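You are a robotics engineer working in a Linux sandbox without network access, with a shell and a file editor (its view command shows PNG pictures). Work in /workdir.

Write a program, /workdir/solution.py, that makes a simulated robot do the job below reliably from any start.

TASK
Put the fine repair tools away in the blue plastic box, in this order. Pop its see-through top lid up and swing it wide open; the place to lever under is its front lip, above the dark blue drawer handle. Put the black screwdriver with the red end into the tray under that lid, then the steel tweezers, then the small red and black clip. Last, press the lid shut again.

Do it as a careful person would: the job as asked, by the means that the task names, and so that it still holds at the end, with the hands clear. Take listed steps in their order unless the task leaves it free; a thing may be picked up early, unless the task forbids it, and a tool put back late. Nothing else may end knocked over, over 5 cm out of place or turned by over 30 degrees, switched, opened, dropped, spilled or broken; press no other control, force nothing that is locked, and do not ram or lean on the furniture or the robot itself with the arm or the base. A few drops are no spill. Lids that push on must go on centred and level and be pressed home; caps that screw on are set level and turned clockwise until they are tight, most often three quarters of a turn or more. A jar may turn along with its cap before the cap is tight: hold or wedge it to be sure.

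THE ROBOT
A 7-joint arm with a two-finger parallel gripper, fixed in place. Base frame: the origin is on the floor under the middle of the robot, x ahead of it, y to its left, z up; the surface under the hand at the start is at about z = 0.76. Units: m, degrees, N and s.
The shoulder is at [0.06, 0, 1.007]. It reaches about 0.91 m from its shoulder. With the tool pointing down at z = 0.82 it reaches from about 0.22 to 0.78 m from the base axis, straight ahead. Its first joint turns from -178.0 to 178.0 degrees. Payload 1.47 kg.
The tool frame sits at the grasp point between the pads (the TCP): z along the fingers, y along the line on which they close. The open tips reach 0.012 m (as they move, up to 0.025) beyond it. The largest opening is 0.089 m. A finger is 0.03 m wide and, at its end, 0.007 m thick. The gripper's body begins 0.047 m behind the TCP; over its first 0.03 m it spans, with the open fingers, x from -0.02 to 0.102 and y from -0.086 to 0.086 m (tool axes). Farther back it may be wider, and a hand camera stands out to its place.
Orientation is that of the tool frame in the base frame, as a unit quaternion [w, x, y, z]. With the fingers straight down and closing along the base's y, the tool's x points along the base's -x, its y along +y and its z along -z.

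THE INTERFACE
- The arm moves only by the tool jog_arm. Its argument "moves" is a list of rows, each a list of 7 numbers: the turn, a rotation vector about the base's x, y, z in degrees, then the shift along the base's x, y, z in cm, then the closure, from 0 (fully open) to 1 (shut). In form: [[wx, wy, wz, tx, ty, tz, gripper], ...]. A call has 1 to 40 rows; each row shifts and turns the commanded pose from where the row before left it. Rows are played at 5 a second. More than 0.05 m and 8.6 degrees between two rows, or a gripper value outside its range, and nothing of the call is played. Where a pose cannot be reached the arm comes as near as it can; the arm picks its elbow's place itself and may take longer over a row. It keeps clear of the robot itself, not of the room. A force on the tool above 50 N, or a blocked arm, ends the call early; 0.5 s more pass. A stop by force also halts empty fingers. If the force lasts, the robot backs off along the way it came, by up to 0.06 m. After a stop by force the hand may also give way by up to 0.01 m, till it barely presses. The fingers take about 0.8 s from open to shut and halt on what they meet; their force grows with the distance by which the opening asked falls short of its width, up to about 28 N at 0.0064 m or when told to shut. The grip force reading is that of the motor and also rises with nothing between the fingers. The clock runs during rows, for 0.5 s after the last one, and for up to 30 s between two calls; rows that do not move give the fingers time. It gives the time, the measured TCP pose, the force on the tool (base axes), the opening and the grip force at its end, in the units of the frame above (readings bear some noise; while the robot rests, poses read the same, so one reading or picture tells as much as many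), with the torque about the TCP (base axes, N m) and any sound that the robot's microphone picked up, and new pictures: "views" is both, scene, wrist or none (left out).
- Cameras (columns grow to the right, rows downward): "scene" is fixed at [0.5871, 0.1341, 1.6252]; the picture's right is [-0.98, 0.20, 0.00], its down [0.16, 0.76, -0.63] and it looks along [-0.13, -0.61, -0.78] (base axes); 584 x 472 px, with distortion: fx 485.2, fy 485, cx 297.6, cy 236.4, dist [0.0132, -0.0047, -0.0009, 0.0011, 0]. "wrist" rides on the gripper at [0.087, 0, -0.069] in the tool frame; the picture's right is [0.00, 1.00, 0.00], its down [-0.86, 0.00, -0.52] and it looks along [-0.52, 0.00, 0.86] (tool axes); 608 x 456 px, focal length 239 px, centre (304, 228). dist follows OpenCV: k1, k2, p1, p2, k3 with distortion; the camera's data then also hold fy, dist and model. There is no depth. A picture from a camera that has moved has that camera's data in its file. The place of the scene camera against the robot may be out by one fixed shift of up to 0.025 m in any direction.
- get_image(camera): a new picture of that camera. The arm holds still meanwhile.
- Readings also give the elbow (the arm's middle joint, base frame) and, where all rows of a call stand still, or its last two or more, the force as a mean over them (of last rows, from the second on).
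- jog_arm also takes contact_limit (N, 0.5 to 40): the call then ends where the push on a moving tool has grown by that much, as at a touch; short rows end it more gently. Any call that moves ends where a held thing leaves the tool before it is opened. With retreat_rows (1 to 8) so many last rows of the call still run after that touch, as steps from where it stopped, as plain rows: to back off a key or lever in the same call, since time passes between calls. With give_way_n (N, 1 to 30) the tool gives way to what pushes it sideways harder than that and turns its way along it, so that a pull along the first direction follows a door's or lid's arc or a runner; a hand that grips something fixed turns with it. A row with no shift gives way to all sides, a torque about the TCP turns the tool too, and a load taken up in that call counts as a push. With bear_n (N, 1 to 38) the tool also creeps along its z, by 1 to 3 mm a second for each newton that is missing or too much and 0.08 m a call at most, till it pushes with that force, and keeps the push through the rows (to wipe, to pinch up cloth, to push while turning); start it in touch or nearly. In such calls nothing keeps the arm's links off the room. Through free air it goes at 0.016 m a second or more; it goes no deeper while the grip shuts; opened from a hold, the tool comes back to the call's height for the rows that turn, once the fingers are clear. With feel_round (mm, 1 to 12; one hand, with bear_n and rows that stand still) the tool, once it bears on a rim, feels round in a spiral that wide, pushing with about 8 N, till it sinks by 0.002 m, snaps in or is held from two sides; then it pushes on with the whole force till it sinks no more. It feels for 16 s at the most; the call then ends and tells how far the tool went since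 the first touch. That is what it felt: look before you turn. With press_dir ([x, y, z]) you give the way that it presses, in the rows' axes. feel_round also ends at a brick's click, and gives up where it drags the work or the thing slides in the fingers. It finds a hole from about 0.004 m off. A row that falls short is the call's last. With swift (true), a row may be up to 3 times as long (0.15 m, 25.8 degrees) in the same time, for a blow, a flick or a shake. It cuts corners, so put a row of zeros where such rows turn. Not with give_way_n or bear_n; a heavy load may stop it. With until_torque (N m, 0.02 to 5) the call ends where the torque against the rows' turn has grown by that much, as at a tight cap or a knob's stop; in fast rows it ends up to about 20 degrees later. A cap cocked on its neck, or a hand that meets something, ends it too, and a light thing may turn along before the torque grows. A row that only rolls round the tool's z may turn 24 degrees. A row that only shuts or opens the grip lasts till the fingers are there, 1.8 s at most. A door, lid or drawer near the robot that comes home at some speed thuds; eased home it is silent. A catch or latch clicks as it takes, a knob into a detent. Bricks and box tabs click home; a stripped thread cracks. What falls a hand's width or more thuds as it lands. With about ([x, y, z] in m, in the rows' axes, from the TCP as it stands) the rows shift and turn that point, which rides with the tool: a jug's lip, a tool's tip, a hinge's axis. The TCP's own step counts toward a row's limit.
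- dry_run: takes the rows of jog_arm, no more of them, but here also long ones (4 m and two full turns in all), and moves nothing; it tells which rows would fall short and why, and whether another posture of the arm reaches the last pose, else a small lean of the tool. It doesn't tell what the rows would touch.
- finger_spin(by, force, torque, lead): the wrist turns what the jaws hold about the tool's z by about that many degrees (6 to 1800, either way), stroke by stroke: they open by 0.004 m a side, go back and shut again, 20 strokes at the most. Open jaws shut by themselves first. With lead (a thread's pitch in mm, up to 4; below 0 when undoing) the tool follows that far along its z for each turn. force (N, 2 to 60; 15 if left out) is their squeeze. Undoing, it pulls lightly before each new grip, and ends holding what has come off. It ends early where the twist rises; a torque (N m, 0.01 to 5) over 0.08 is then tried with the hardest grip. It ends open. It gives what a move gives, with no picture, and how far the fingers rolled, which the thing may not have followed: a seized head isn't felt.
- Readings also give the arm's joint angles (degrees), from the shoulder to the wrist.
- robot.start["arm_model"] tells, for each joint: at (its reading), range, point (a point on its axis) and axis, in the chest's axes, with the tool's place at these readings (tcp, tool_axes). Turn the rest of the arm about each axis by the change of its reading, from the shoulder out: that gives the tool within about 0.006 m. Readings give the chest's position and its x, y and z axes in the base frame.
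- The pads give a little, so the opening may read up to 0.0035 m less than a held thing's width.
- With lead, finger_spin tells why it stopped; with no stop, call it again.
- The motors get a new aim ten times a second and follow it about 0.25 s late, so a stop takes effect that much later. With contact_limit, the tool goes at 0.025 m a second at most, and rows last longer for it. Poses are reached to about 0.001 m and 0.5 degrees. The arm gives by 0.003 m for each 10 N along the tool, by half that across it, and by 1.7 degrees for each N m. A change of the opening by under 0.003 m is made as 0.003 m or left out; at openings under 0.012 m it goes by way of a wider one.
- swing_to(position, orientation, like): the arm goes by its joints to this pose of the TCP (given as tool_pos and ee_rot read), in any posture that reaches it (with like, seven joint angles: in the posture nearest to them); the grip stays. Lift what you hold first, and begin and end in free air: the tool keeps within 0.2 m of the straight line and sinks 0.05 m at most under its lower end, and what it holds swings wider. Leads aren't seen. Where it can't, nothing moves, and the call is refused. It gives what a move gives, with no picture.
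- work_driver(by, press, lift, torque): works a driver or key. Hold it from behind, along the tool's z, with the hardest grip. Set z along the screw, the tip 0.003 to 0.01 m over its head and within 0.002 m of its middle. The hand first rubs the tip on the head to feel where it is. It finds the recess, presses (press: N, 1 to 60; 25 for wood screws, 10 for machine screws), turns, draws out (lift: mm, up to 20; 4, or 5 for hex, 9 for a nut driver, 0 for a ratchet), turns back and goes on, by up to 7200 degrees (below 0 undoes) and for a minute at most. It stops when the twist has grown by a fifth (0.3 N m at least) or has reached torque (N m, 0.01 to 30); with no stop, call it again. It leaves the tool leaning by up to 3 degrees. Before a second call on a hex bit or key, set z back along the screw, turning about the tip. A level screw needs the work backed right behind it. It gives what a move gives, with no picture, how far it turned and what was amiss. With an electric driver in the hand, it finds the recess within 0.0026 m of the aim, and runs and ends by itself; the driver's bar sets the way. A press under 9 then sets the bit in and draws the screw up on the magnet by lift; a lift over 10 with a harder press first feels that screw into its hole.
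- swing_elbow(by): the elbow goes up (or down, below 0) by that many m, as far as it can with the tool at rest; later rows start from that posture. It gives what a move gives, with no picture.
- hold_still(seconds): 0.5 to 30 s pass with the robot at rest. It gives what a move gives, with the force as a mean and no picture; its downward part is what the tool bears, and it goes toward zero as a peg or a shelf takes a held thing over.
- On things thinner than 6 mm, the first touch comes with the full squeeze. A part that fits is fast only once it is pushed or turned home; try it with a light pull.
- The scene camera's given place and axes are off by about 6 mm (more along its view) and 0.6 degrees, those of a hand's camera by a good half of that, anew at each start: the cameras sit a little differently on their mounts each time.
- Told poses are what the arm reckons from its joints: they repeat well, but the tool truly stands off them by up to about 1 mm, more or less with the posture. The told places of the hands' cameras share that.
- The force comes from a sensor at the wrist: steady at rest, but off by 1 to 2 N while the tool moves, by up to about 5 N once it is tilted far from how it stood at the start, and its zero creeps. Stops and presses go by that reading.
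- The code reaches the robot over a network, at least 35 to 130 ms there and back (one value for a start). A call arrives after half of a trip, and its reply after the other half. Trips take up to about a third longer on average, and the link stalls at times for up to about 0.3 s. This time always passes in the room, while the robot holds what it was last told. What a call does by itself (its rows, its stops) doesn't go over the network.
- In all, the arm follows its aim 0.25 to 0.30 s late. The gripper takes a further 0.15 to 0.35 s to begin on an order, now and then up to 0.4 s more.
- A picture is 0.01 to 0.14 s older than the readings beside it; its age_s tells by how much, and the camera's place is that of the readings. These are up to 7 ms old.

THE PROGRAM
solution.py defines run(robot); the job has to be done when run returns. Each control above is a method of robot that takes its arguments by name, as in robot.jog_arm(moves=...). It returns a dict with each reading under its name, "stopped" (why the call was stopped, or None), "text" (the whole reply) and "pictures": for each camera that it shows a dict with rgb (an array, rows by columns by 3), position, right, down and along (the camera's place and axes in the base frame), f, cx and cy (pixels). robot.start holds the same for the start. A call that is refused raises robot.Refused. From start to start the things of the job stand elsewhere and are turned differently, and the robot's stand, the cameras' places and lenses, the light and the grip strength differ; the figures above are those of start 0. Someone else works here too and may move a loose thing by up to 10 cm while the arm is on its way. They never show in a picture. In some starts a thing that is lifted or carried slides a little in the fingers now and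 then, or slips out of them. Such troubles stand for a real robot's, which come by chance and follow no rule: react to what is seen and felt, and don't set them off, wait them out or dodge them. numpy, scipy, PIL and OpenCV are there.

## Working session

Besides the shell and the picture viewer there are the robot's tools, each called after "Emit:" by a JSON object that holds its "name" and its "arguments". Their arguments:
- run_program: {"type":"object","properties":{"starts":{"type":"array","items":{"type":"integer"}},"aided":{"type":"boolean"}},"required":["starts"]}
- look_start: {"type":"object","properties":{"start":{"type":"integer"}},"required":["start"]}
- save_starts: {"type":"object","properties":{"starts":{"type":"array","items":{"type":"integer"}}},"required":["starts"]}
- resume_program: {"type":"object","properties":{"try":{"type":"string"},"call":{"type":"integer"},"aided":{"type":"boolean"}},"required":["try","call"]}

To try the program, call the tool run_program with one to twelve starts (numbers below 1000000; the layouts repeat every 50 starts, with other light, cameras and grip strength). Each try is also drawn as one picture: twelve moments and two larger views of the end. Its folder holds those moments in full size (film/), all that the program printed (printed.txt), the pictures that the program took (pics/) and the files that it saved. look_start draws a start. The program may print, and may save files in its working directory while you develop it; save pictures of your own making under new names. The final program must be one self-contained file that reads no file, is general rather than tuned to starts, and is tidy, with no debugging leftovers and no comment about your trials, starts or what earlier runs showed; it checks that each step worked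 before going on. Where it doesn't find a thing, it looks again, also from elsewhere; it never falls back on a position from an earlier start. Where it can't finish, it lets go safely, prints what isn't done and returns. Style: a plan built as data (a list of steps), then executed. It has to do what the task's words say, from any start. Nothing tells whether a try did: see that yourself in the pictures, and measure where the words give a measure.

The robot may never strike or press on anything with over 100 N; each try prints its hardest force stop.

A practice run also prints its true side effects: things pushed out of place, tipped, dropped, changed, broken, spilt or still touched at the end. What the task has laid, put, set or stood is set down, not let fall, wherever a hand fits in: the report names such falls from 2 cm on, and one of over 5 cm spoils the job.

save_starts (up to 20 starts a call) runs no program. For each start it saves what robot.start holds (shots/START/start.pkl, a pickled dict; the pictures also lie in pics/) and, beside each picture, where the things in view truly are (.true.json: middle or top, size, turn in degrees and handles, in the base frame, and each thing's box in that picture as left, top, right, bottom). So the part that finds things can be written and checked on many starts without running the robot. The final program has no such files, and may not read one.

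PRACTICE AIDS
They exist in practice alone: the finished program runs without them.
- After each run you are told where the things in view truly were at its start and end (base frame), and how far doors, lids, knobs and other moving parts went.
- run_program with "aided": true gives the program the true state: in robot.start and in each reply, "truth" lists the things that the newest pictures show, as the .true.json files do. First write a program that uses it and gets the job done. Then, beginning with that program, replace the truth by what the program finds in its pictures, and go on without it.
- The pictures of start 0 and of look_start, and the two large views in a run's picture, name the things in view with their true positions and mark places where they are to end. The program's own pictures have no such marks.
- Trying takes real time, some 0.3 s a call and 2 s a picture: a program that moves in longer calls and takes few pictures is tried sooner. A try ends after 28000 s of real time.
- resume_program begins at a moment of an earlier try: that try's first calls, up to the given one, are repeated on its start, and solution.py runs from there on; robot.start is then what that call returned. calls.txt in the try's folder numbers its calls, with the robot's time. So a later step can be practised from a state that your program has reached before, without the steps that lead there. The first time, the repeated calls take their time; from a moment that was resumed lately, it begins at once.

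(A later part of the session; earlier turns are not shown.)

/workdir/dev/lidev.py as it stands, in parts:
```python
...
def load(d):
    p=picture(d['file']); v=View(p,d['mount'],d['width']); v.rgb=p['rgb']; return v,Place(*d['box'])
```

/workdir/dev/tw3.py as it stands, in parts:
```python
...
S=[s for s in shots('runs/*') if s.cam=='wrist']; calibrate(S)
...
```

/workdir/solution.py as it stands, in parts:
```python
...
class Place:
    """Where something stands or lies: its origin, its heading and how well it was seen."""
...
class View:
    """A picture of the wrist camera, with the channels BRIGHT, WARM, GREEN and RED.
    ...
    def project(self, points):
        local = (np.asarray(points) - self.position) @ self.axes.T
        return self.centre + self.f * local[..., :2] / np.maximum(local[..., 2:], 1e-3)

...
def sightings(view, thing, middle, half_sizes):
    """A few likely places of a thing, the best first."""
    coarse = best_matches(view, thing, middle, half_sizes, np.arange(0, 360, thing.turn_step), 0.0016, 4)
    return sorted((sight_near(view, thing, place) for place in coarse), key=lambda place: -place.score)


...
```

Emit:
{"name": "run_program", "arguments": {"starts": [40,41,42,43,44,45,46,47,48,49], "aided": false}}

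```text
start 40: the program ran to its end; ended at 562 s after 213 calls; force stops 0; side effects: none; picture: runs/020_start40/film.png
truly, at the start (base frame, m): organiser lid middle [0.524, -0.52, 0.871], turned to -0.0 degrees (shut 0.0, open 95.0); precision screwdriver middle [0.737, -0.205, 0.767], turned 55.0 degrees; organiser top tray top [0.525, -0.52, 0.829], turned -92.0 degrees; red clip middle [0.492, -0.394, 0.765], turned -119.0 degrees
truly, at the end (base frame, m): organiser lid middle [0.523, -0.52, 0.871], turned to -0.0 degrees (shut 0.0, open 95.0); precision screwdriver middle [0.527, -0.483, 0.834], turned 0.0 degrees; organiser top tray top [0.524, -0.52, 0.829], turned -92.0 degrees; steel tweezers middle [0.524, -0.513, 0.834], turned 2.0 degrees; red clip middle [0.486, -0.542, 0.835], turned 1.0 degrees; tweezer leg middle [0.528, -0.513, 0.831], turned to -0.0 degrees (shut 0.0, open 4.0); sim tray middle [0.478, -0.49, 0.772], turned -117.0 degrees; blue organiser box middle [0.524, -0.52, 0.804], turned -90.0 degrees; organiser drawer middle [0.52, -0.52, 0.784], slid to 0.0 (shut 0.0, open 0.117); loose phone speaker middle [0.3, -0.2, 0.762], turned -90.0 degrees; black test lead middle [0.684, -0.335, 0.765]; red test lead middle [0.712, -0.414, 0.764]; yellow box lid middle [0.7, -0.596, 0.799], turned to -0.0 degrees (shut 0.0, open 110.0); short pry tool middle [0.717, -0.347, 0.764], turned -29.0 degrees; yellow parts box middle [0.7, -0.596, 0.778], turned -113.0 degrees; smart watch middle [0.4, -0.75, 0.765], turned -90.0 degrees
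truly, parts that move: organiser lid turns from 0 (shut) to 95 (open) degrees: -0 at the start, -0 to 90.6 on the way, -0 at the end; tweezer leg turns from 0 (shut) to 4 (open) degrees: -0 at the start, -0 to 0.1 on the way, -0 at the end; organiser drawer slides from 0 (shut) to 117 (open) mm: 0 at the start, 0 to 0 on the way, 0 at the end; outer buckle strap turns from 0 (shut) to 80 (open) degrees: -0 at the start, -0 to -0 on the way, -0 at the end; inner buckle strap turns from 0 (shut) to 80 (open) degrees: 0 at the start, 0 to 0 on the way, 0 at the end; inner tail strap turns from 0 (shut) to 80 (open) degrees: 0 at the start, 0 to 0 on the way, 0 at the end; outer tail strap turns from 0 (shut) to 80 (open) degrees: -0 at the start, -0 to -0 on the way, -0 at the end; yellow box lid turns from 0 (shut) to 110 (open) degrees: -0 at the start, -0 to -0 on the way, -0 at the end
While trying to put the tweezers into the tray: a new look no longer shows the tweezers.
While trying to put the tweezers into the tray: it slipped out of the fingers.
While trying to put the tweezers into the tray: it slipped out of the fingers.
All three tools are in the tray and the lid is shut.

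start 41: the program ran to its end; ended at 328 s after 119 calls; force stops 0; side effects: none; picture: runs/020_start41/film.png
truly, at the start (base frame, m): organiser lid middle [0.524, -0.57, 0.871], turned to -0.0 degrees (shut 0.0, open 95.0); precision screwdriver middle [0.737, -0.255, 0.767], turned 55.0 degrees; organiser top tray top [0.525, -0.57, 0.829], turned -92.0 degrees; steel tweezers middle [0.299, -0.515, 0.76], turned -69.0 degrees; red clip middle [0.46, -0.308, 0.765], turned 64.0 degrees
truly, at the end (base frame, m): organiser lid middle [0.524, -0.57, 0.871], turned to -0.0 degrees (shut 0.0, open 95.0); precision screwdriver middle [0.53, -0.534, 0.834], turned 0.0 degrees; organiser top tray top [0.525, -0.57, 0.829], turned -92.0 degrees; steel tweezers middle [0.525, -0.566, 0.83], turned 179.0 degrees; red clip middle [0.485, -0.606, 0.835], turned -1.0 degrees; tweezer leg middle [0.522, -0.566, 0.834], turned to -0.0 degrees (shut 0.0, open 4.0); blue organiser box middle [0.525, -0.57, 0.804], turned -90.0 degrees; organiser drawer middle [0.521, -0.57, 0.784], slid to 0.0 (shut 0.0, open 0.117); sim tray middle [0.487, -0.6, 0.772], turned -76.0 degrees; loose phone speaker middle [0.3, -0.25, 0.762], turned -90.0 degrees; black test lead middle [0.684, -0.385, 0.765]; red test lead middle [0.712, -0.464, 0.764]; yellow box lid middle [0.7, -0.646, 0.799], turned to -0.0 degrees (shut 0.0, open 110.0); short pry tool middle [0.717, -0.397, 0.764], turned -29.0 degrees; yellow parts box middle [0.7, -0.646, 0.778], turned -113.0 degrees; smart watch middle [0.4, -0.8, 0.765], turned -90.0 degrees
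truly, parts that move: organiser lid turns from 0 (shut) to 95 (open) degrees: -0 at the start, -0 to 91.3 on the way, -0 at the end; tweezer leg turns from 0 (shut) to 4 (open) degrees: -0 at the start, -0 to -0 on the way, -0 at the end; organiser drawer slides from 0 (shut) to 117 (open) mm: 0 at the start, 0 to 0 on the way, 0 at the end; outer buckle strap turns from 0 (shut) to 80 (open) degrees: -0 at the start, -0 to -0 on the way, -0 at the end; inner buckle strap turns from 0 (shut) to 80 (open) degrees: 0 at the start, 0 to 0 on the way, 0 at the end; inner tail strap turns from 0 (shut) to 80 (open) degrees: 0 at the start, 0 to 0 on the way, 0 at the end; outer tail strap turns from 0 (shut) to 80 (open) degrees: -0 at the start, -0 to -0 on the way, -0 at the end; yellow box lid turns from 0 (shut) to 110 (open) degrees: -0 at the start, -0 to -0 on the way, -0 at the end
All three tools are in the tray and the lid is shut.

start 42: the program ran to its end; ended at 313 s after 119 calls; force stops 0; side effects: none; picture: runs/020_start42/film.png
truly, at the start (base frame, m): organiser lid middle [0.524, -0.52, 0.871], turned to -0.0 degrees (shut 0.0, open 95.0); precision screwdriver middle [0.737, -0.205, 0.767], turned 55.0 degrees; steel tweezers middle [0.369, -0.482, 0.76], turned -175.0 degrees; red clip middle [0.231, -0.362, 0.765], turned 45.0 degrees; loose phone speaker middle [0.3, -0.2, 0.762], turned -90.0 degrees
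truly, at the end (base frame, m): organiser lid middle [0.524, -0.52, 0.871], turned to -0.0 degrees (shut 0.0, open 95.0); precision screwdriver middle [0.529, -0.486, 0.834], turned 0.0 degrees; organiser top tray top [0.525, -0.52, 0.829], turned -92.0 degrees; steel tweezers middle [0.525, -0.515, 0.83], turned 180.0 degrees; red clip middle [0.485, -0.55, 0.835], turned 0.0 degrees; tweezer leg middle [0.522, -0.515, 0.834], turned to -0.0 degrees (shut 0.0, open 4.0); blue organiser box middle [0.525, -0.52, 0.804], turned -90.0 degrees; sim tray middle [0.479, -0.489, 0.772], turned -117.0 degrees; organiser drawer middle [0.521, -0.52, 0.784], slid to 0.0 (shut 0.0, open 0.117); loose phone speaker middle [0.3, -0.2, 0.762], turned -90.0 degrees; black test lead middle [0.684, -0.335, 0.765]; red test lead middle [0.712, -0.414, 0.764]; yellow box lid middle [0.7, -0.596, 0.799], turned to -0.0 degrees (shut 0.0, open 110.0); short pry tool middle [0.717, -0.347, 0.764], turned -29.0 degrees; yellow parts box middle [0.7, -0.596, 0.778], turned -113.0 degrees; smart watch middle [0.4, -0.75, 0.765], turned -90.0 degrees
truly, parts that move: organiser lid turns from 0 (shut) to 95 (open) degrees: -0 at the start, -0 to 90.6 on the way, -0 at the end; tweezer leg turns from 0 (shut) to 4 (open) degrees: -0 at the start, -0 to 0.2 on the way, -0 at the end; organiser drawer slides from 0 (shut) to 117 (open) mm: 0 at the start, 0 to 0 on the way, 0 at the end; outer buckle strap turns from 0 (shut) to 80 (open) degrees: -0 at the start, -0 to -0 on the way, -0 at the end; inner buckle strap turns from 0 (shut) to 80 (open) degrees: 0 at the start, 0 to 0 on the way, 0 at the end; inner tail strap turns from 0 (shut) to 80 (open) degrees: 0 at the start, 0 to 0 on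 the way, 0 at the end; outer tail strap turns from 0 (shut) to 80 (open) degrees: -0 at the start, -0 to -0 on the way, -0 at the end; yellow box lid turns from 0 (shut) to 110 (open) degrees: -0 at the start, -0 to -0 on the way, -0 at the end
All three tools are in the tray and the lid is shut.

start 43: the program ran to its end; ended at 332 s after 119 calls; force stops 0; side effects: none; picture: runs/020_start43/film.png
truly, at the start (base frame, m): organiser lid middle [0.524, -0.52, 0.871], turned to -0.0 degrees (shut 0.0, open 95.0); precision screwdriver middle [0.737, -0.205, 0.767], turned 55.0 degrees; organiser top tray top [0.525, -0.52, 0.829], turned -92.0 degrees; steel tweezers middle [0.334, -0.072, 0.76], turned -56.0 degrees; red clip middle [0.382, -0.357, 0.765], turned -159.0 degrees; loose phone speaker middle [0.3, -0.2, 0.762], turned -90.0 degrees
truly, at the end (base frame, m): organiser lid middle [0.524, -0.521, 0.871], turned to -0.0 degrees (shut 0.0, open 95.0); precision screwdriver middle [0.526, -0.488, 0.834], turned 0.0 degrees; organiser top tray top [0.525, -0.521, 0.829], turned -92.0 degrees; steel tweezers middle [0.525, -0.518, 0.83], turned 0.0 degrees; red clip middle [0.483, -0.553, 0.835], turned -180.0 degrees; tweezer leg middle [0.528, -0.518, 0.834], turned to -0.0 degrees (shut 0.0, open 4.0); sim tray middle [0.479, -0.49, 0.772], turned -116.0 degrees; blue organiser box middle [0.525, -0.521, 0.804], turned -90.0 degrees; organiser drawer middle [0.521, -0.521, 0.784], slid to 0.0 (shut 0.0, open 0.117); sim tray middle [0.487, -0.551, 0.772], turned -76.0 degrees; loose phone speaker middle [0.3, -0.2, 0.762], turned -90.0 degrees; black test lead middle [0.684, -0.335, 0.765]; red test lead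 middle [0.712, -0.414, 0.764]; yellow box lid middle [0.7, -0.596, 0.799], turned to -0.0 degrees (shut 0.0, open 110.0); short pry tool middle [0.717, -0.347, 0.764], turned -29.0 degrees; yellow parts box middle [0.7, -0.596, 0.778], turned -113.0 degrees
truly, parts that move: organiser lid turns from 0 (shut) to 95 (open) degrees: -0 at the start, -0 to 91 on the way, -0 at the end; tweezer leg turns from 0 (shut) to 4 (open) degrees: -0 at the start, -0 to 0.1 on the way, -0 at the end; organiser drawer slides from 0 (shut) to 117 (open) mm: 0 at the start, 0 to 0 on the way, 0 at the end; outer buckle strap turns from 0 (shut) to 80 (open) degrees: -0 at the start, -0 to -0 on the way, -0 at the end; inner buckle strap turns from 0 (shut) to 80 (open) degrees: 0 at the start, 0 to 0 on the way, 0 at the end; inner tail strap turns from 0 (shut) to 80 (open) degrees: 0 at the start, 0 to 0 on the way, 0 at the end; outer tail strap turns from 0 (shut) to 80 (open) degrees: -0 at the start, -0 to -0 on the way, -0 at the end; yellow box lid turns from 0 (shut) to 110 (open) degrees: -0 at the start, -0 to -0 on the way, -0 at the end
All three tools are in the tray and the lid is shut.

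start 44: the program ran to its end; ended at 317 s after 121 calls; force stops 0; side effects: none; picture: runs/020_start44/film.png
truly, at the start (base frame, m): organiser lid middle [0.524, -0.47, 0.871], turned to -0.0 degrees (shut 0.0, open 95.0); precision screwdriver middle [0.737, -0.155, 0.767], turned 55.0 degrees; organiser top tray top [0.525, -0.47, 0.829], turned -92.0 degrees; steel tweezers middle [0.476, -0.228, 0.76], turned 5.0 degrees; red clip middle [0.283, -0.489, 0.765], turned 38.0 degrees
truly, at the end (base frame, m): organiser lid middle [0.524, -0.47, 0.871], turned to -0.0 degrees (shut 0.0, open 95.0); precision screwdriver middle [0.527, -0.436, 0.834], turned 0.0 degrees; organiser top tray top [0.525, -0.47, 0.829], turned -92.0 degrees; steel tweezers middle [0.526, -0.466, 0.83], turned 0.0 degrees; red clip middle [0.487, -0.496, 0.835], turned 0.0 degrees; tweezer leg middle [0.529, -0.466, 0.834], turned to -0.0 degrees (shut 0.0, open 4.0); blue organiser box middle [0.525, -0.47, 0.804], turned -90.0 degrees; organiser drawer middle [0.521, -0.47, 0.784], slid to 0.0 (shut 0.0, open 0.117); loose phone speaker middle [0.3, -0.15, 0.762], turned -90.0 degrees; black test lead middle [0.684, -0.285, 0.765]; red test lead middle [0.712, -0.364, 0.764]; yellow box lid middle [0.7, -0.546, 0.799], turned to -0.0 degrees (shut 0.0, open 110.0); short pry tool middle [0.717, -0.297, 0.764], turned -29.0 degrees; yellow parts box middle [0.7, -0.546, 0.778], turned -113.0 degrees; smart watch middle [0.4, -0.7, 0.765], turned -90.0 degrees; inner tail strap middle [0.433, -0.7, 0.761], turned to 0.0 degrees (shut 0.0, open 80.0)
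truly, parts that move: organiser lid turns from 0 (shut) to 95 (open) degrees: -0 at the start, -0 to 90.9 on the way, -0 at the end; tweezer leg turns from 0 (shut) to 4 (open) degrees: -0 at the start, -0 to -0 on the way, -0 at the end; organiser drawer slides from 0 (shut) to 117 (open) mm: 0 at the start, 0 to 0 on the way, 0 at the end; outer buckle strap turns from 0 (shut) to 80 (open) degrees: -0 at the start, -0 to -0 on the way, -0 at the end; inner buckle strap turns from 0 (shut) to 80 (open) degrees: 0 at the start, 0 to 0 on the way, 0 at the end; inner tail strap turns from 0 (shut) to 80 (open) degrees: 0 at the start, 0 to 0 on the way, 0 at the end; outer tail strap turns from 0 (shut) to 80 (open) degrees: -0 at the start, -0 to -0 on the way, -0 at the end; yellow box lid turns from 0 (shut) to 110 (open) degrees: -0 at the start, -0 to -0 on the way, -0 at the end
All three tools are in the tray and the lid is shut.

start 45: the program ran to its end; ended at 323 s after 117 calls; force stops 0; side effects: none; picture: runs/020_start45/film.png
truly, at the start (base frame, m): organiser lid middle [0.524, -0.57, 0.871], turned to -0.0 degrees (shut 0.0, open 95.0); precision screwdriver middle [0.737, -0.255, 0.767], turned 55.0 degrees; organiser top tray top [0.525, -0.57, 0.829], turned -92.0 degrees; red clip middle [0.307, -0.515, 0.765], turned -128.0 degrees; tweezer leg middle [0.346, -0.091, 0.764], turned to -0.0 degrees (shut 0.0, open 4.0)
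truly, at the end (base frame, m): organiser lid middle [0.524, -0.571, 0.871], turned to -0.0 degrees (shut 0.0, open 95.0); precision screwdriver middle [0.528, -0.53, 0.834], turned 1.0 degrees; organiser top tray top [0.525, -0.57, 0.829], turned -92.0 degrees; steel tweezers middle [0.525, -0.563, 0.83], turned 1.0 degrees; red clip middle [0.488, -0.594, 0.835], turned -179.0 degrees; tweezer leg middle [0.528, -0.563, 0.834], turned to -0.0 degrees (shut 0.0, open 4.0); sim tray middle [0.479, -0.54, 0.772], turned -116.0 degrees; blue organiser box middle [0.525, -0.57, 0.804], turned -90.0 degrees; organiser drawer middle [0.52, -0.571, 0.784], slid to 0.0 (shut 0.0, open 0.117); sim tray middle [0.487, -0.601, 0.772], turned -76.0 degrees; loose phone speaker middle [0.3, -0.25, 0.762], turned -90.0 degrees; black test lead middle [0.684, -0.385, 0.765]; red test lead middle [0.712, -0.464, 0.764]; yellow box lid middle [0.7, -0.646, 0.799], turned to -0.0 degrees (shut 0.0, open 110.0); short pry tool middle [0.717, -0.397, 0.764], turned -29.0 degrees; yellow parts box middle [0.7, -0.646, 0.778], turned -113.0 degrees
truly, parts that move: organiser lid turns from 0 (shut) to 95 (open) degrees: -0 at the start, -0 to 89.9 on the way, -0 at the end; tweezer leg turns from 0 (shut) to 4 (open) degrees: -0 at the start, -0 to -0 on the way, -0 at the end; organiser drawer slides from 0 (shut) to 117 (open) mm: 0 at the start, 0 to 0 on the way, 0 at the end; outer buckle strap turns from 0 (shut) to 80 (open) degrees: -0 at the start, -0 to -0 on the way, -0 at the end; inner buckle strap turns from 0 (shut) to 80 (open) degrees: 0 at the start, 0 to 0 on the way, 0 at the end; inner tail strap turns from 0 (shut) to 80 (open) degrees: 0 at the start, 0 to 0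 on the way, 0 at the end; outer tail strap turns from 0 (shut) to 80 (open) degrees: -0 at the start, -0 to -0 on the way, -0 at the end; yellow box lid turns from 0 (shut) to 110 (open) degrees: -0 at the start, -0 to -0 on the way, -0 at the end
All three tools are in the tray and the lid is shut.

start 46: the program ran to its end; ended at 338 s after 120 calls; force stops 0; side effects: none; picture: runs/020_start46/film.png
truly, at the start (base frame, m): organiser lid middle [0.574, -0.57, 0.871], turned to -0.0 degrees (shut 0.0, open 95.0); precision screwdriver middle [0.787, -0.255, 0.767], turned 55.0 degrees; organiser top tray top [0.575, -0.57, 0.829], turned -92.0 degrees; steel tweezers middle [0.279, -0.489, 0.76], turned -78.0 degrees; red clip middle [0.332, -0.595, 0.765], turned 174.0 degrees; tweezer leg middle [0.28, -0.492, 0.764], turned to -0.0 degrees (shut 0.0, open 4.0); loose phone speaker middle [0.35, -0.25, 0.762], turned -90.0 degrees
truly, at the end (base frame, m): organiser lid middle [0.574, -0.57, 0.871], turned to -0.0 degrees (shut 0.0, open 95.0); precision screwdriver middle [0.574, -0.533, 0.834], turned 0.0 degrees; organiser top tray top [0.575, -0.57, 0.829], turned -92.0 degrees; steel tweezers middle [0.573, -0.569, 0.83], turned 178.0 degrees; red clip middle [0.534, -0.59, 0.835], turned -179.0 degrees; tweezer leg middle [0.57, -0.569, 0.834], turned to -0.0 degrees (shut 0.0, open 4.0); blue organiser box middle [0.575, -0.57, 0.804], turned -90.0 degrees; organiser drawer middle [0.57, -0.57, 0.784], slid to 0.0 (shut 0.0, open 0.117); loose phone speaker middle [0.35, -0.25, 0.762], turned -90.0 degrees; black test lead middle [0.734, -0.385, 0.765]; red test lead middle [0.762, -0.464, 0.764]; yellow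 box lid middle [0.75, -0.646, 0.799], turned to -0.0 degrees (shut 0.0, open 110.0); short pry tool middle [0.767, -0.397, 0.764], turned -29.0 degrees; yellow parts box middle [0.75, -0.646, 0.778], turned -113.0 degrees; smart watch middle [0.45, -0.8, 0.765], turned -90.0 degrees; inner tail strap middle [0.483, -0.8, 0.761], turned to 0.0 degrees (shut 0.0, open 80.0)
truly, parts that move: organiser lid turns from 0 (shut) to 95 (open) degrees: -0 at the start, -0 to 90.2 on the way, -0 at the end; tweezer leg turns from 0 (shut) to 4 (open) degrees: -0 at the start, -0 to 1.3 on the way, -0 at the end; organiser drawer slides from 0 (shut) to 117 (open) mm: 0 at the start, 0 to 0 on the way, 0 at the end; outer buckle strap turns from 0 (shut) to 80 (open) degrees: -0 at the start, -0 to -0 on the way, -0 at the end; inner buckle strap turns from 0 (shut) to 80 (open) degrees: 0 at the start, 0 to 0 on the way, 0 at the end; inner tail strap turns from 0 (shut) to 80 (open) degrees: 0 at the start, 0 to 0 on the way, 0 at the end; outer tail strap turns from 0 (shut) to 80 (open) degrees: -0 at the start, -0 to -0 on the way, -0 at the end; yellow box lid turns from 0 (shut) to 110 (open) degrees: -0 at the start, -0 to -0 on the way, -0 at the end
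All three tools are in the tray and the lid is shut.

start 47: the program ran to its end; ended at 336 s after 120 calls; force stops 0; side effects: none; picture: runs/020_start47/film.png
truly, at the start (base frame, m): organiser lid middle [0.524, -0.52, 0.871], turned to -0.0 degrees (shut 0.0, open 95.0); precision screwdriver middle [0.737, -0.205, 0.767], turned 55.0 degrees; organiser top tray top [0.525, -0.52, 0.829], turned -92.0 degrees; steel tweezers middle [0.384, -0.21, 0.76], turned -31.0 degrees; red clip middle [0.42, -0.373, 0.765], turned -40.0 degrees
truly, at the end (base frame, m): organiser lid middle [0.524, -0.52, 0.871], turned to -0.0 degrees (shut 0.0, open 95.0); precision screwdriver middle [0.526, -0.484, 0.834], turned 1.0 degrees; organiser top tray top [0.525, -0.52, 0.829], turned -92.0 degrees; steel tweezers middle [0.551, -0.527, 0.83], turned 179.0 degrees; red clip middle [0.488, -0.555, 0.835], turned -86.0 degrees; tweezer leg middle [0.548, -0.527, 0.834], turned to -0.0 degrees (shut 0.0, open 4.0); blue organiser box middle [0.525, -0.52, 0.804], turned -90.0 degrees; organiser drawer middle [0.52, -0.52, 0.784], slid to 0.0 (shut 0.0, open 0.117); loose phone speaker middle [0.3, -0.2, 0.762], turned -90.0 degrees; black test lead middle [0.684, -0.335, 0.765]; red test lead middle [0.712, -0.414, 0.764]; yellow box lid middle [0.7, -0.596, 0.799], turned to -0.0 degrees (shut 0.0, open 110.0); short pry tool middle [0.717, -0.347, 0.764], turned -29.0 degrees; yellow parts box middle [0.7, -0.596, 0.778], turned -113.0 degrees; smart watch middle [0.4, -0.75, 0.765], turned -90.0 degrees; inner tail strap middle [0.433, -0.75, 0.761], turned to 0.0 degrees (shut 0.0, open 80.0)
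truly, parts that move: organiser lid turns from 0 (shut) to 95 (open) degrees: -0 at the start, -0 to 90.7 on the way, -0 at the end; tweezer leg turns from 0 (shut) to 4 (open) degrees: -0 at the start, -0 to 0.1 on the way, -0 at the end; organiser drawer slides from 0 (shut) to 117 (open) mm: 0 at the start, 0 to 0 on the way, 0 at the end; outer buckle strap turns from 0 (shut) to 80 (open) degrees: -0 at the start, -0 to -0 on the way, -0 at the end; inner buckle strap turns from 0 (shut) to 80 (open) degrees: 0 at the start, 0 to 0 on the way, 0 at the end; inner tail strap turns from 0 (shut) to 80 (open) degrees: 0 at the start, 0 to 0 on the way, 0 at the end; outer tail strap turns from 0 (shut) to 80 (open) degrees: -0 at the start, -0 to -0 on the way, -0 at the end; yellow box lid turns from 0 (shut) to 110 (open) degrees: -0 at the start, -0 to -0 on the way, -0 at the end
All three tools are in the tray and the lid is shut.

start 48: the program ran to its end; ended at 306 s after 117 calls; force stops 0; side effects: none; picture: runs/020_start48/film.png
truly, at the start (base frame, m): organiser lid middle [0.524, -0.52, 0.871], turned to -0.0 degrees (shut 0.0, open 95.0); precision screwdriver middle [0.737, -0.205, 0.767], turned 55.0 degrees; organiser top tray top [0.525, -0.52, 0.829], turned -92.0 degrees; steel tweezers middle [0.325, -0.453, 0.76], turned 20.0 degrees; red clip middle [0.236, -0.393, 0.765], turned 146.0 degrees; tweezer leg middle [0.328, -0.452, 0.764], turned to -0.0 degrees (shut 0.0, open 4.0)
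truly, at the end (base frame, m): organiser lid middle [0.524, -0.52, 0.871], turned to -0.0 degrees (shut 0.0, open 95.0); precision screwdriver middle [0.526, -0.485, 0.834], turned 0.0 degrees; organiser top tray top [0.525, -0.52, 0.829], turned -92.0 degrees; steel tweezers middle [0.525, -0.514, 0.83], turned 0.0 degrees; red clip middle [0.485, -0.545, 0.835], turned -180.0 degrees; tweezer leg middle [0.528, -0.514, 0.834], turned to -0.0 degrees (shut 0.0, open 4.0); sim tray middle [0.479, -0.489, 0.772], turned -117.0 degrees; blue organiser box middle [0.525, -0.52, 0.804], turned -90.0 degrees; organiser drawer middle [0.52, -0.52, 0.784], slid to 0.0 (shut 0.0, open 0.117); loose phone speaker middle [0.3, -0.2, 0.762], turned -90.0 degrees; black test lead middle [0.684, -0.335, 0.765]; red test lead middle [0.712, -0.414, 0.764]; yellow box lid middle [0.7, -0.596, 0.799], turned to -0.0 degrees (shut 0.0, open 110.0); short pry tool middle [0.717, -0.347, 0.764], turned -29.0 degrees; yellow parts box middle [0.7, -0.596, 0.778], turned -113.0 degrees; smart watch middle [0.4, -0.75, 0.765], turned -90.0 degrees
truly, parts that move: organiser lid turns from 0 (shut) to 95 (open) degrees: -0 at the start, -0 to 90.1 on the way, -0 at the end; tweezer leg turns from 0 (shut) to 4 (open) degrees: -0 at the start, -0 to 0.7 on the way, -0 at the end; organiser drawer slides from 0 (shut) to 117 (open) mm: 0 at the start, 0 to 0 on the way, 0 at the end; outer buckle strap turns from 0 (shut) to 80 (open) degrees: -0 at the start, -0 to -0 on the way, -0 at the end; inner buckle strap turns from 0 (shut) to 80 (open) degrees: 0 at the start, 0 to 0 on the way, 0 at the end; inner tail strap turns from 0 (shut) to 80 (open) degrees: 0 at the start, 0 to 0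 on the way, 0 at the end; outer tail strap turns from 0 (shut) to 80 (open) degrees: -0 at the start, -0 to -0 on the way, -0 at the end; yellow box lid turns from 0 (shut) to 110 (open) degrees: -0 at the start, -0 to -0 on the way, -0 at the end
All three tools are in the tray and the lid is shut.

start 49: the program ran to its end; ended at 416 s after 152 calls; force stops 0; side effects: none; picture: runs/020_start49/film.png
truly, at the start (base frame, m): organiser lid middle [0.574, -0.57, 0.871], turned to -0.0 degrees (shut 0.0, open 95.0); precision screwdriver middle [0.787, -0.255, 0.767], turned 55.0 degrees; organiser top tray top [0.575, -0.57, 0.829], turned -92.0 degrees; steel tweezers middle [0.496, -0.204, 0.76], turned 174.0 degrees; red clip middle [0.555, -0.389, 0.765], turned 173.0 degrees
truly, at the end (base frame, m): organiser lid middle [0.574, -0.57, 0.871], turned to -0.0 degrees (shut 0.0, open 95.0); precision screwdriver middle [0.577, -0.533, 0.834], turned 0.0 degrees; organiser top tray top [0.575, -0.57, 0.829], turned -92.0 degrees; steel tweezers middle [0.575, -0.569, 0.83], turned 2.0 degrees; red clip middle [0.536, -0.604, 0.835], turned -3.0 degrees; tweezer leg middle [0.578, -0.569, 0.834], turned to -0.0 degrees (shut 0.0, open 4.0); blue organiser box middle [0.575, -0.57, 0.804], turned -90.0 degrees; organiser drawer middle [0.57, -0.57, 0.784], slid to 0.0 (shut 0.0, open 0.117); loose phone speaker middle [0.35, -0.25, 0.762], turned -90.0 degrees; black test lead middle [0.734, -0.385, 0.765]; red test lead middle [0.762, -0.464, 0.764]; yellow box lid middle [0.75, -0.646, 0.799], turned to -0.0 degrees (shut 0.0, open 110.0); short pry tool middle [0.767, -0.397, 0.764], turned -29.0 degrees; yellow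 parts box middle [0.75, -0.646, 0.778], turned -113.0 degrees; smart watch middle [0.45, -0.8, 0.765], turned -90.0 degrees; inner tail strap middle [0.483, -0.8, 0.761], turned to 0.0 degrees (shut 0.0, open 80.0)
truly, parts that move: organiser lid turns from 0 (shut) to 95 (open) degrees: -0 at the start, -0 to 90.4 on the way, -0 at the end; tweezer leg turns from 0 (shut) to 4 (open) degrees: -0 at the start, -0 to -0 on the way, -0 at the end; organiser drawer slides from 0 (shut) to 117 (open) mm: 0 at the start, 0 to 0 on the way, 0 at the end; outer buckle strap turns from 0 (shut) to 80 (open) degrees: -0 at the start, -0 to -0 on the way, -0 at the end; inner buckle strap turns from 0 (shut) to 80 (open) degrees: 0 at the start, 0 to 0 on the way, 0 at the end; inner tail strap turns from 0 (shut) to 80 (open) degrees: 0 at the start, 0 to 0 on the way, 0 at the end; outer tail strap turns from 0 (shut) to 80 (open) degrees: -0 at the start, -0 to -0 on the way, -0 at the end; yellow box lid turns from 0 (shut) to 110 (open) degrees: -0 at the start, -0 to -0 on the way, -0 at the end
While trying to put the screwdriver into the tray: it slipped out of the fingers.
All three tools are in the tray and the lid is shut.
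```

View /workdir/runs/020_start40/film.png

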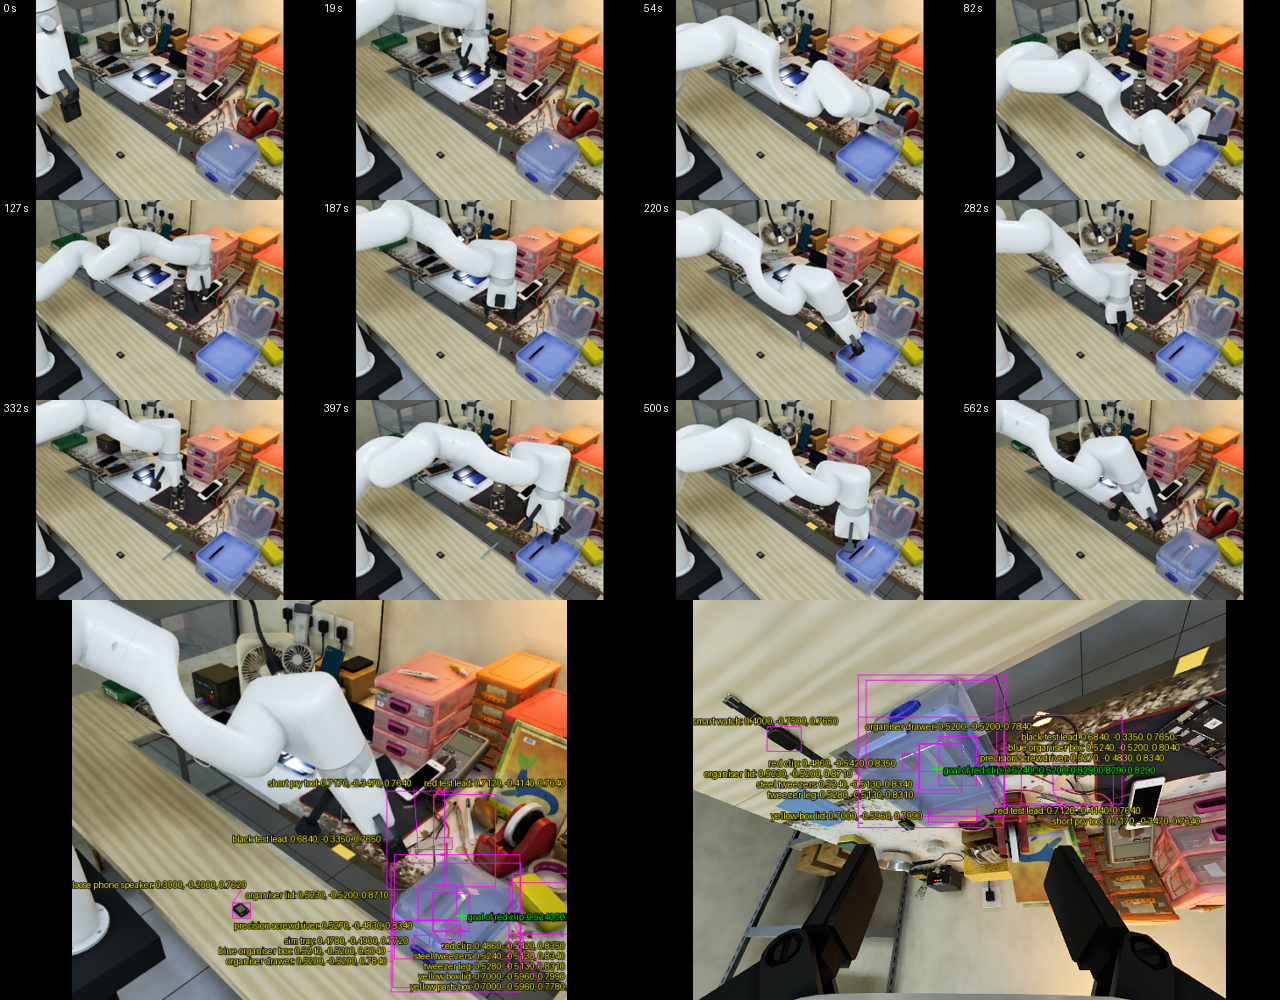

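View /workdir/runs/020_start49/film.png

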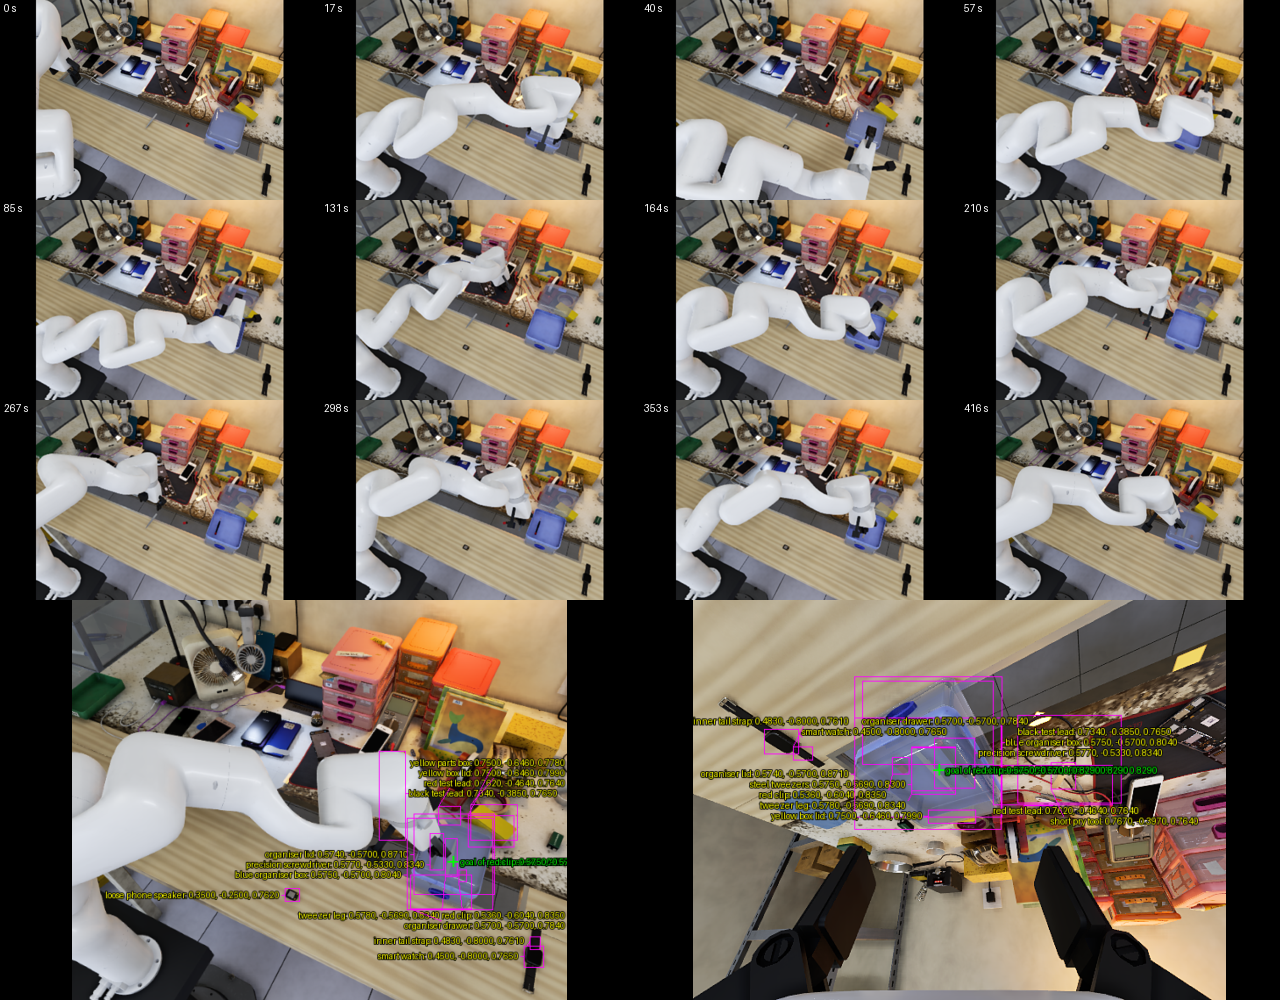

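```bash
cd /workdir && ls runs/020_start47/pics | tr '\n' ' '; echo; for s in 40 49; do echo == $s; grep -v 'jog_arm$' runs/020_start$s/calls.txt | head -30; done
```

```text
000_scene.json 000_scene.png 000_wrist.json 000_wrist.png 003_wrist.json 003_wrist.png 006_wrist.json 006_wrist.png 008_wrist.json 008_wrist.png 011_wrist.json 011_wrist.png 013_wrist.json 013_wrist.png 016_wrist.json 016_wrist.png 019_wrist.json 019_wrist.png 034_wrist.json 034_wrist.png 046_wrist.json 046_wrist.png 049_wrist.json 049_wrist.png 054_wrist.json 054_wrist.png 056_wrist.json 056_wrist.png 065_wrist.json 065_wrist.png 076_wrist.json 076_wrist.png 079_wrist.json 079_wrist.png 083_wrist.json 083_wrist.png 085_wrist.json 085_wrist.png 093_wrist.json 093_wrist.png 104_wrist.json 104_wrist.png 107_wrist.json 107_wrist.png 111_wrist.json 111_wrist.png 116_wrist.json 116_wrist.png 122_wrist.json 122_wrist.png 133_wrist.json 133_wrist.png 146_wrist.json 146_wrist.png 
== 40
1 1.9 s swing_to
25 63.2 s swing_elbow
33 91.2 s swing_elbow
58 158.9 s swing_elbow
73 208.5 s swing_elbow
79 229.2 s swing_elbow
84 236.7 s swing_elbow
105 293.8 s swing_elbow
119 327.8 s swing_elbow
136 364.0 s swing_elbow
142 385.0 s swing_elbow
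200 514.5 s swing_elbow
211 559.6 s swing_elbow
== 49
1 6.3 s swing_to
25 66.8 s swing_elbow
33 94.4 s swing_elbow
53 152.6 s swing_elbow
59 171.5 s swing_elbow
116 314.8 s swing_elbow
140 368.5 s swing_elbow
```

```bash
cd /workdir && python3 - <<'E'
import glob,cv2,numpy as np
def crop(f,t):
    im=cv2.imread(f)[40:270,150:400]; im=cv2.resize(im,None,fx=1.5,fy=1.5,interpolation=cv2.INTER_CUBIC)
    cv2.putText(im,t,(5,20),0,0.6,(0,0,255),2); return im
T=[]
for s in range(40,50):
    P=sorted(glob.glob(f'runs/020_start{s}/pics/*_wrist.png')); T.append(crop(P[-2],f'start {s}'))
T+= [crop('runs/020_start47/pics/104_wrist.png','47 after tweezers'),crop('runs/020_start47/pics/122_wrist.png','47 clip over tray')]
cv2.imwrite('v/final_trays.png',np.vstack([np.hstack(T[i:i+4]) for i in (0,4,8)]))
E
```

```text
(no output)
```

View /workdir/v/final_trays.png

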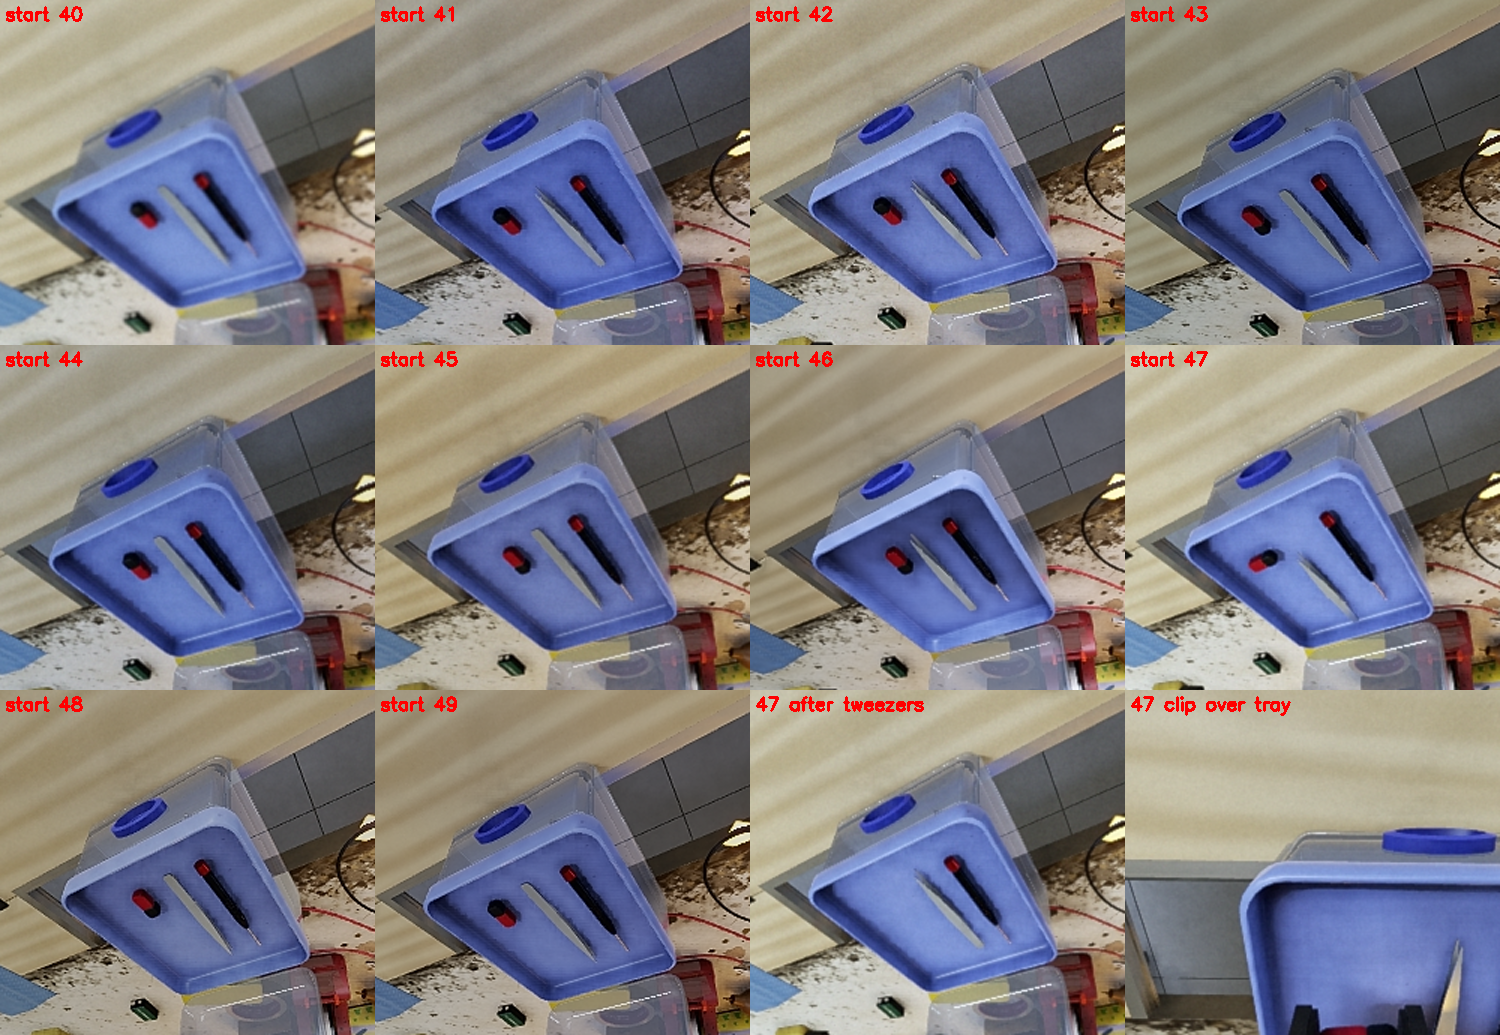

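```bash
cd /workdir && python3 - <<'E'
import json,numpy as np,cv2
import solution as S
for n in ('104','122','133'):
    d=json.load(open(f'runs/020_start47/pics/{n}_wrist.json')); 
    d['rgb']=cv2.imread(f'runs/020_start47/pics/{n}_wrist.png')[...,::-1]
    d['position']=np.array(d['position']); d.setdefault('f',d.get('fx'))
    v=S.View(d)
    floor=S.Place(np.array([0.525,-0.52,0.829]),0)
    p=S.sightings(v,S.TWEEZERS,floor,S.TRAY_HALF_SIZES)[0]
    print(n,p.p.round(3),round(p.yaw),round(float(p.score),2),'tip px if unmoved/moved',v.project([[0.47,-0.516,0.832],[0.496,-0.526,0.832]]).round().tolist())
print('tip seen at px', round(150+(1459-1125)/1.5), round(40+(942-690)/1.5))
E
cmp solution.py runs/020_start49/solution.py && echo same file
```

```text
104 [ 0.519 -0.51   0.829] -178 0.41 tip px if unmoved/moved [[257.0, 165.0], [263.0, 182.0]]
122 [ 0.501 -0.514  0.829] 4 0.15 tip px if unmoved/moved [[368.0, 213.0], [347.0, 247.0]]
133 [ 0.547 -0.524  0.829] -178 0.38 tip px if unmoved/moved [[258.0, 165.0], [264.0, 182.0]]
tip seen at px 373 208
same file
```

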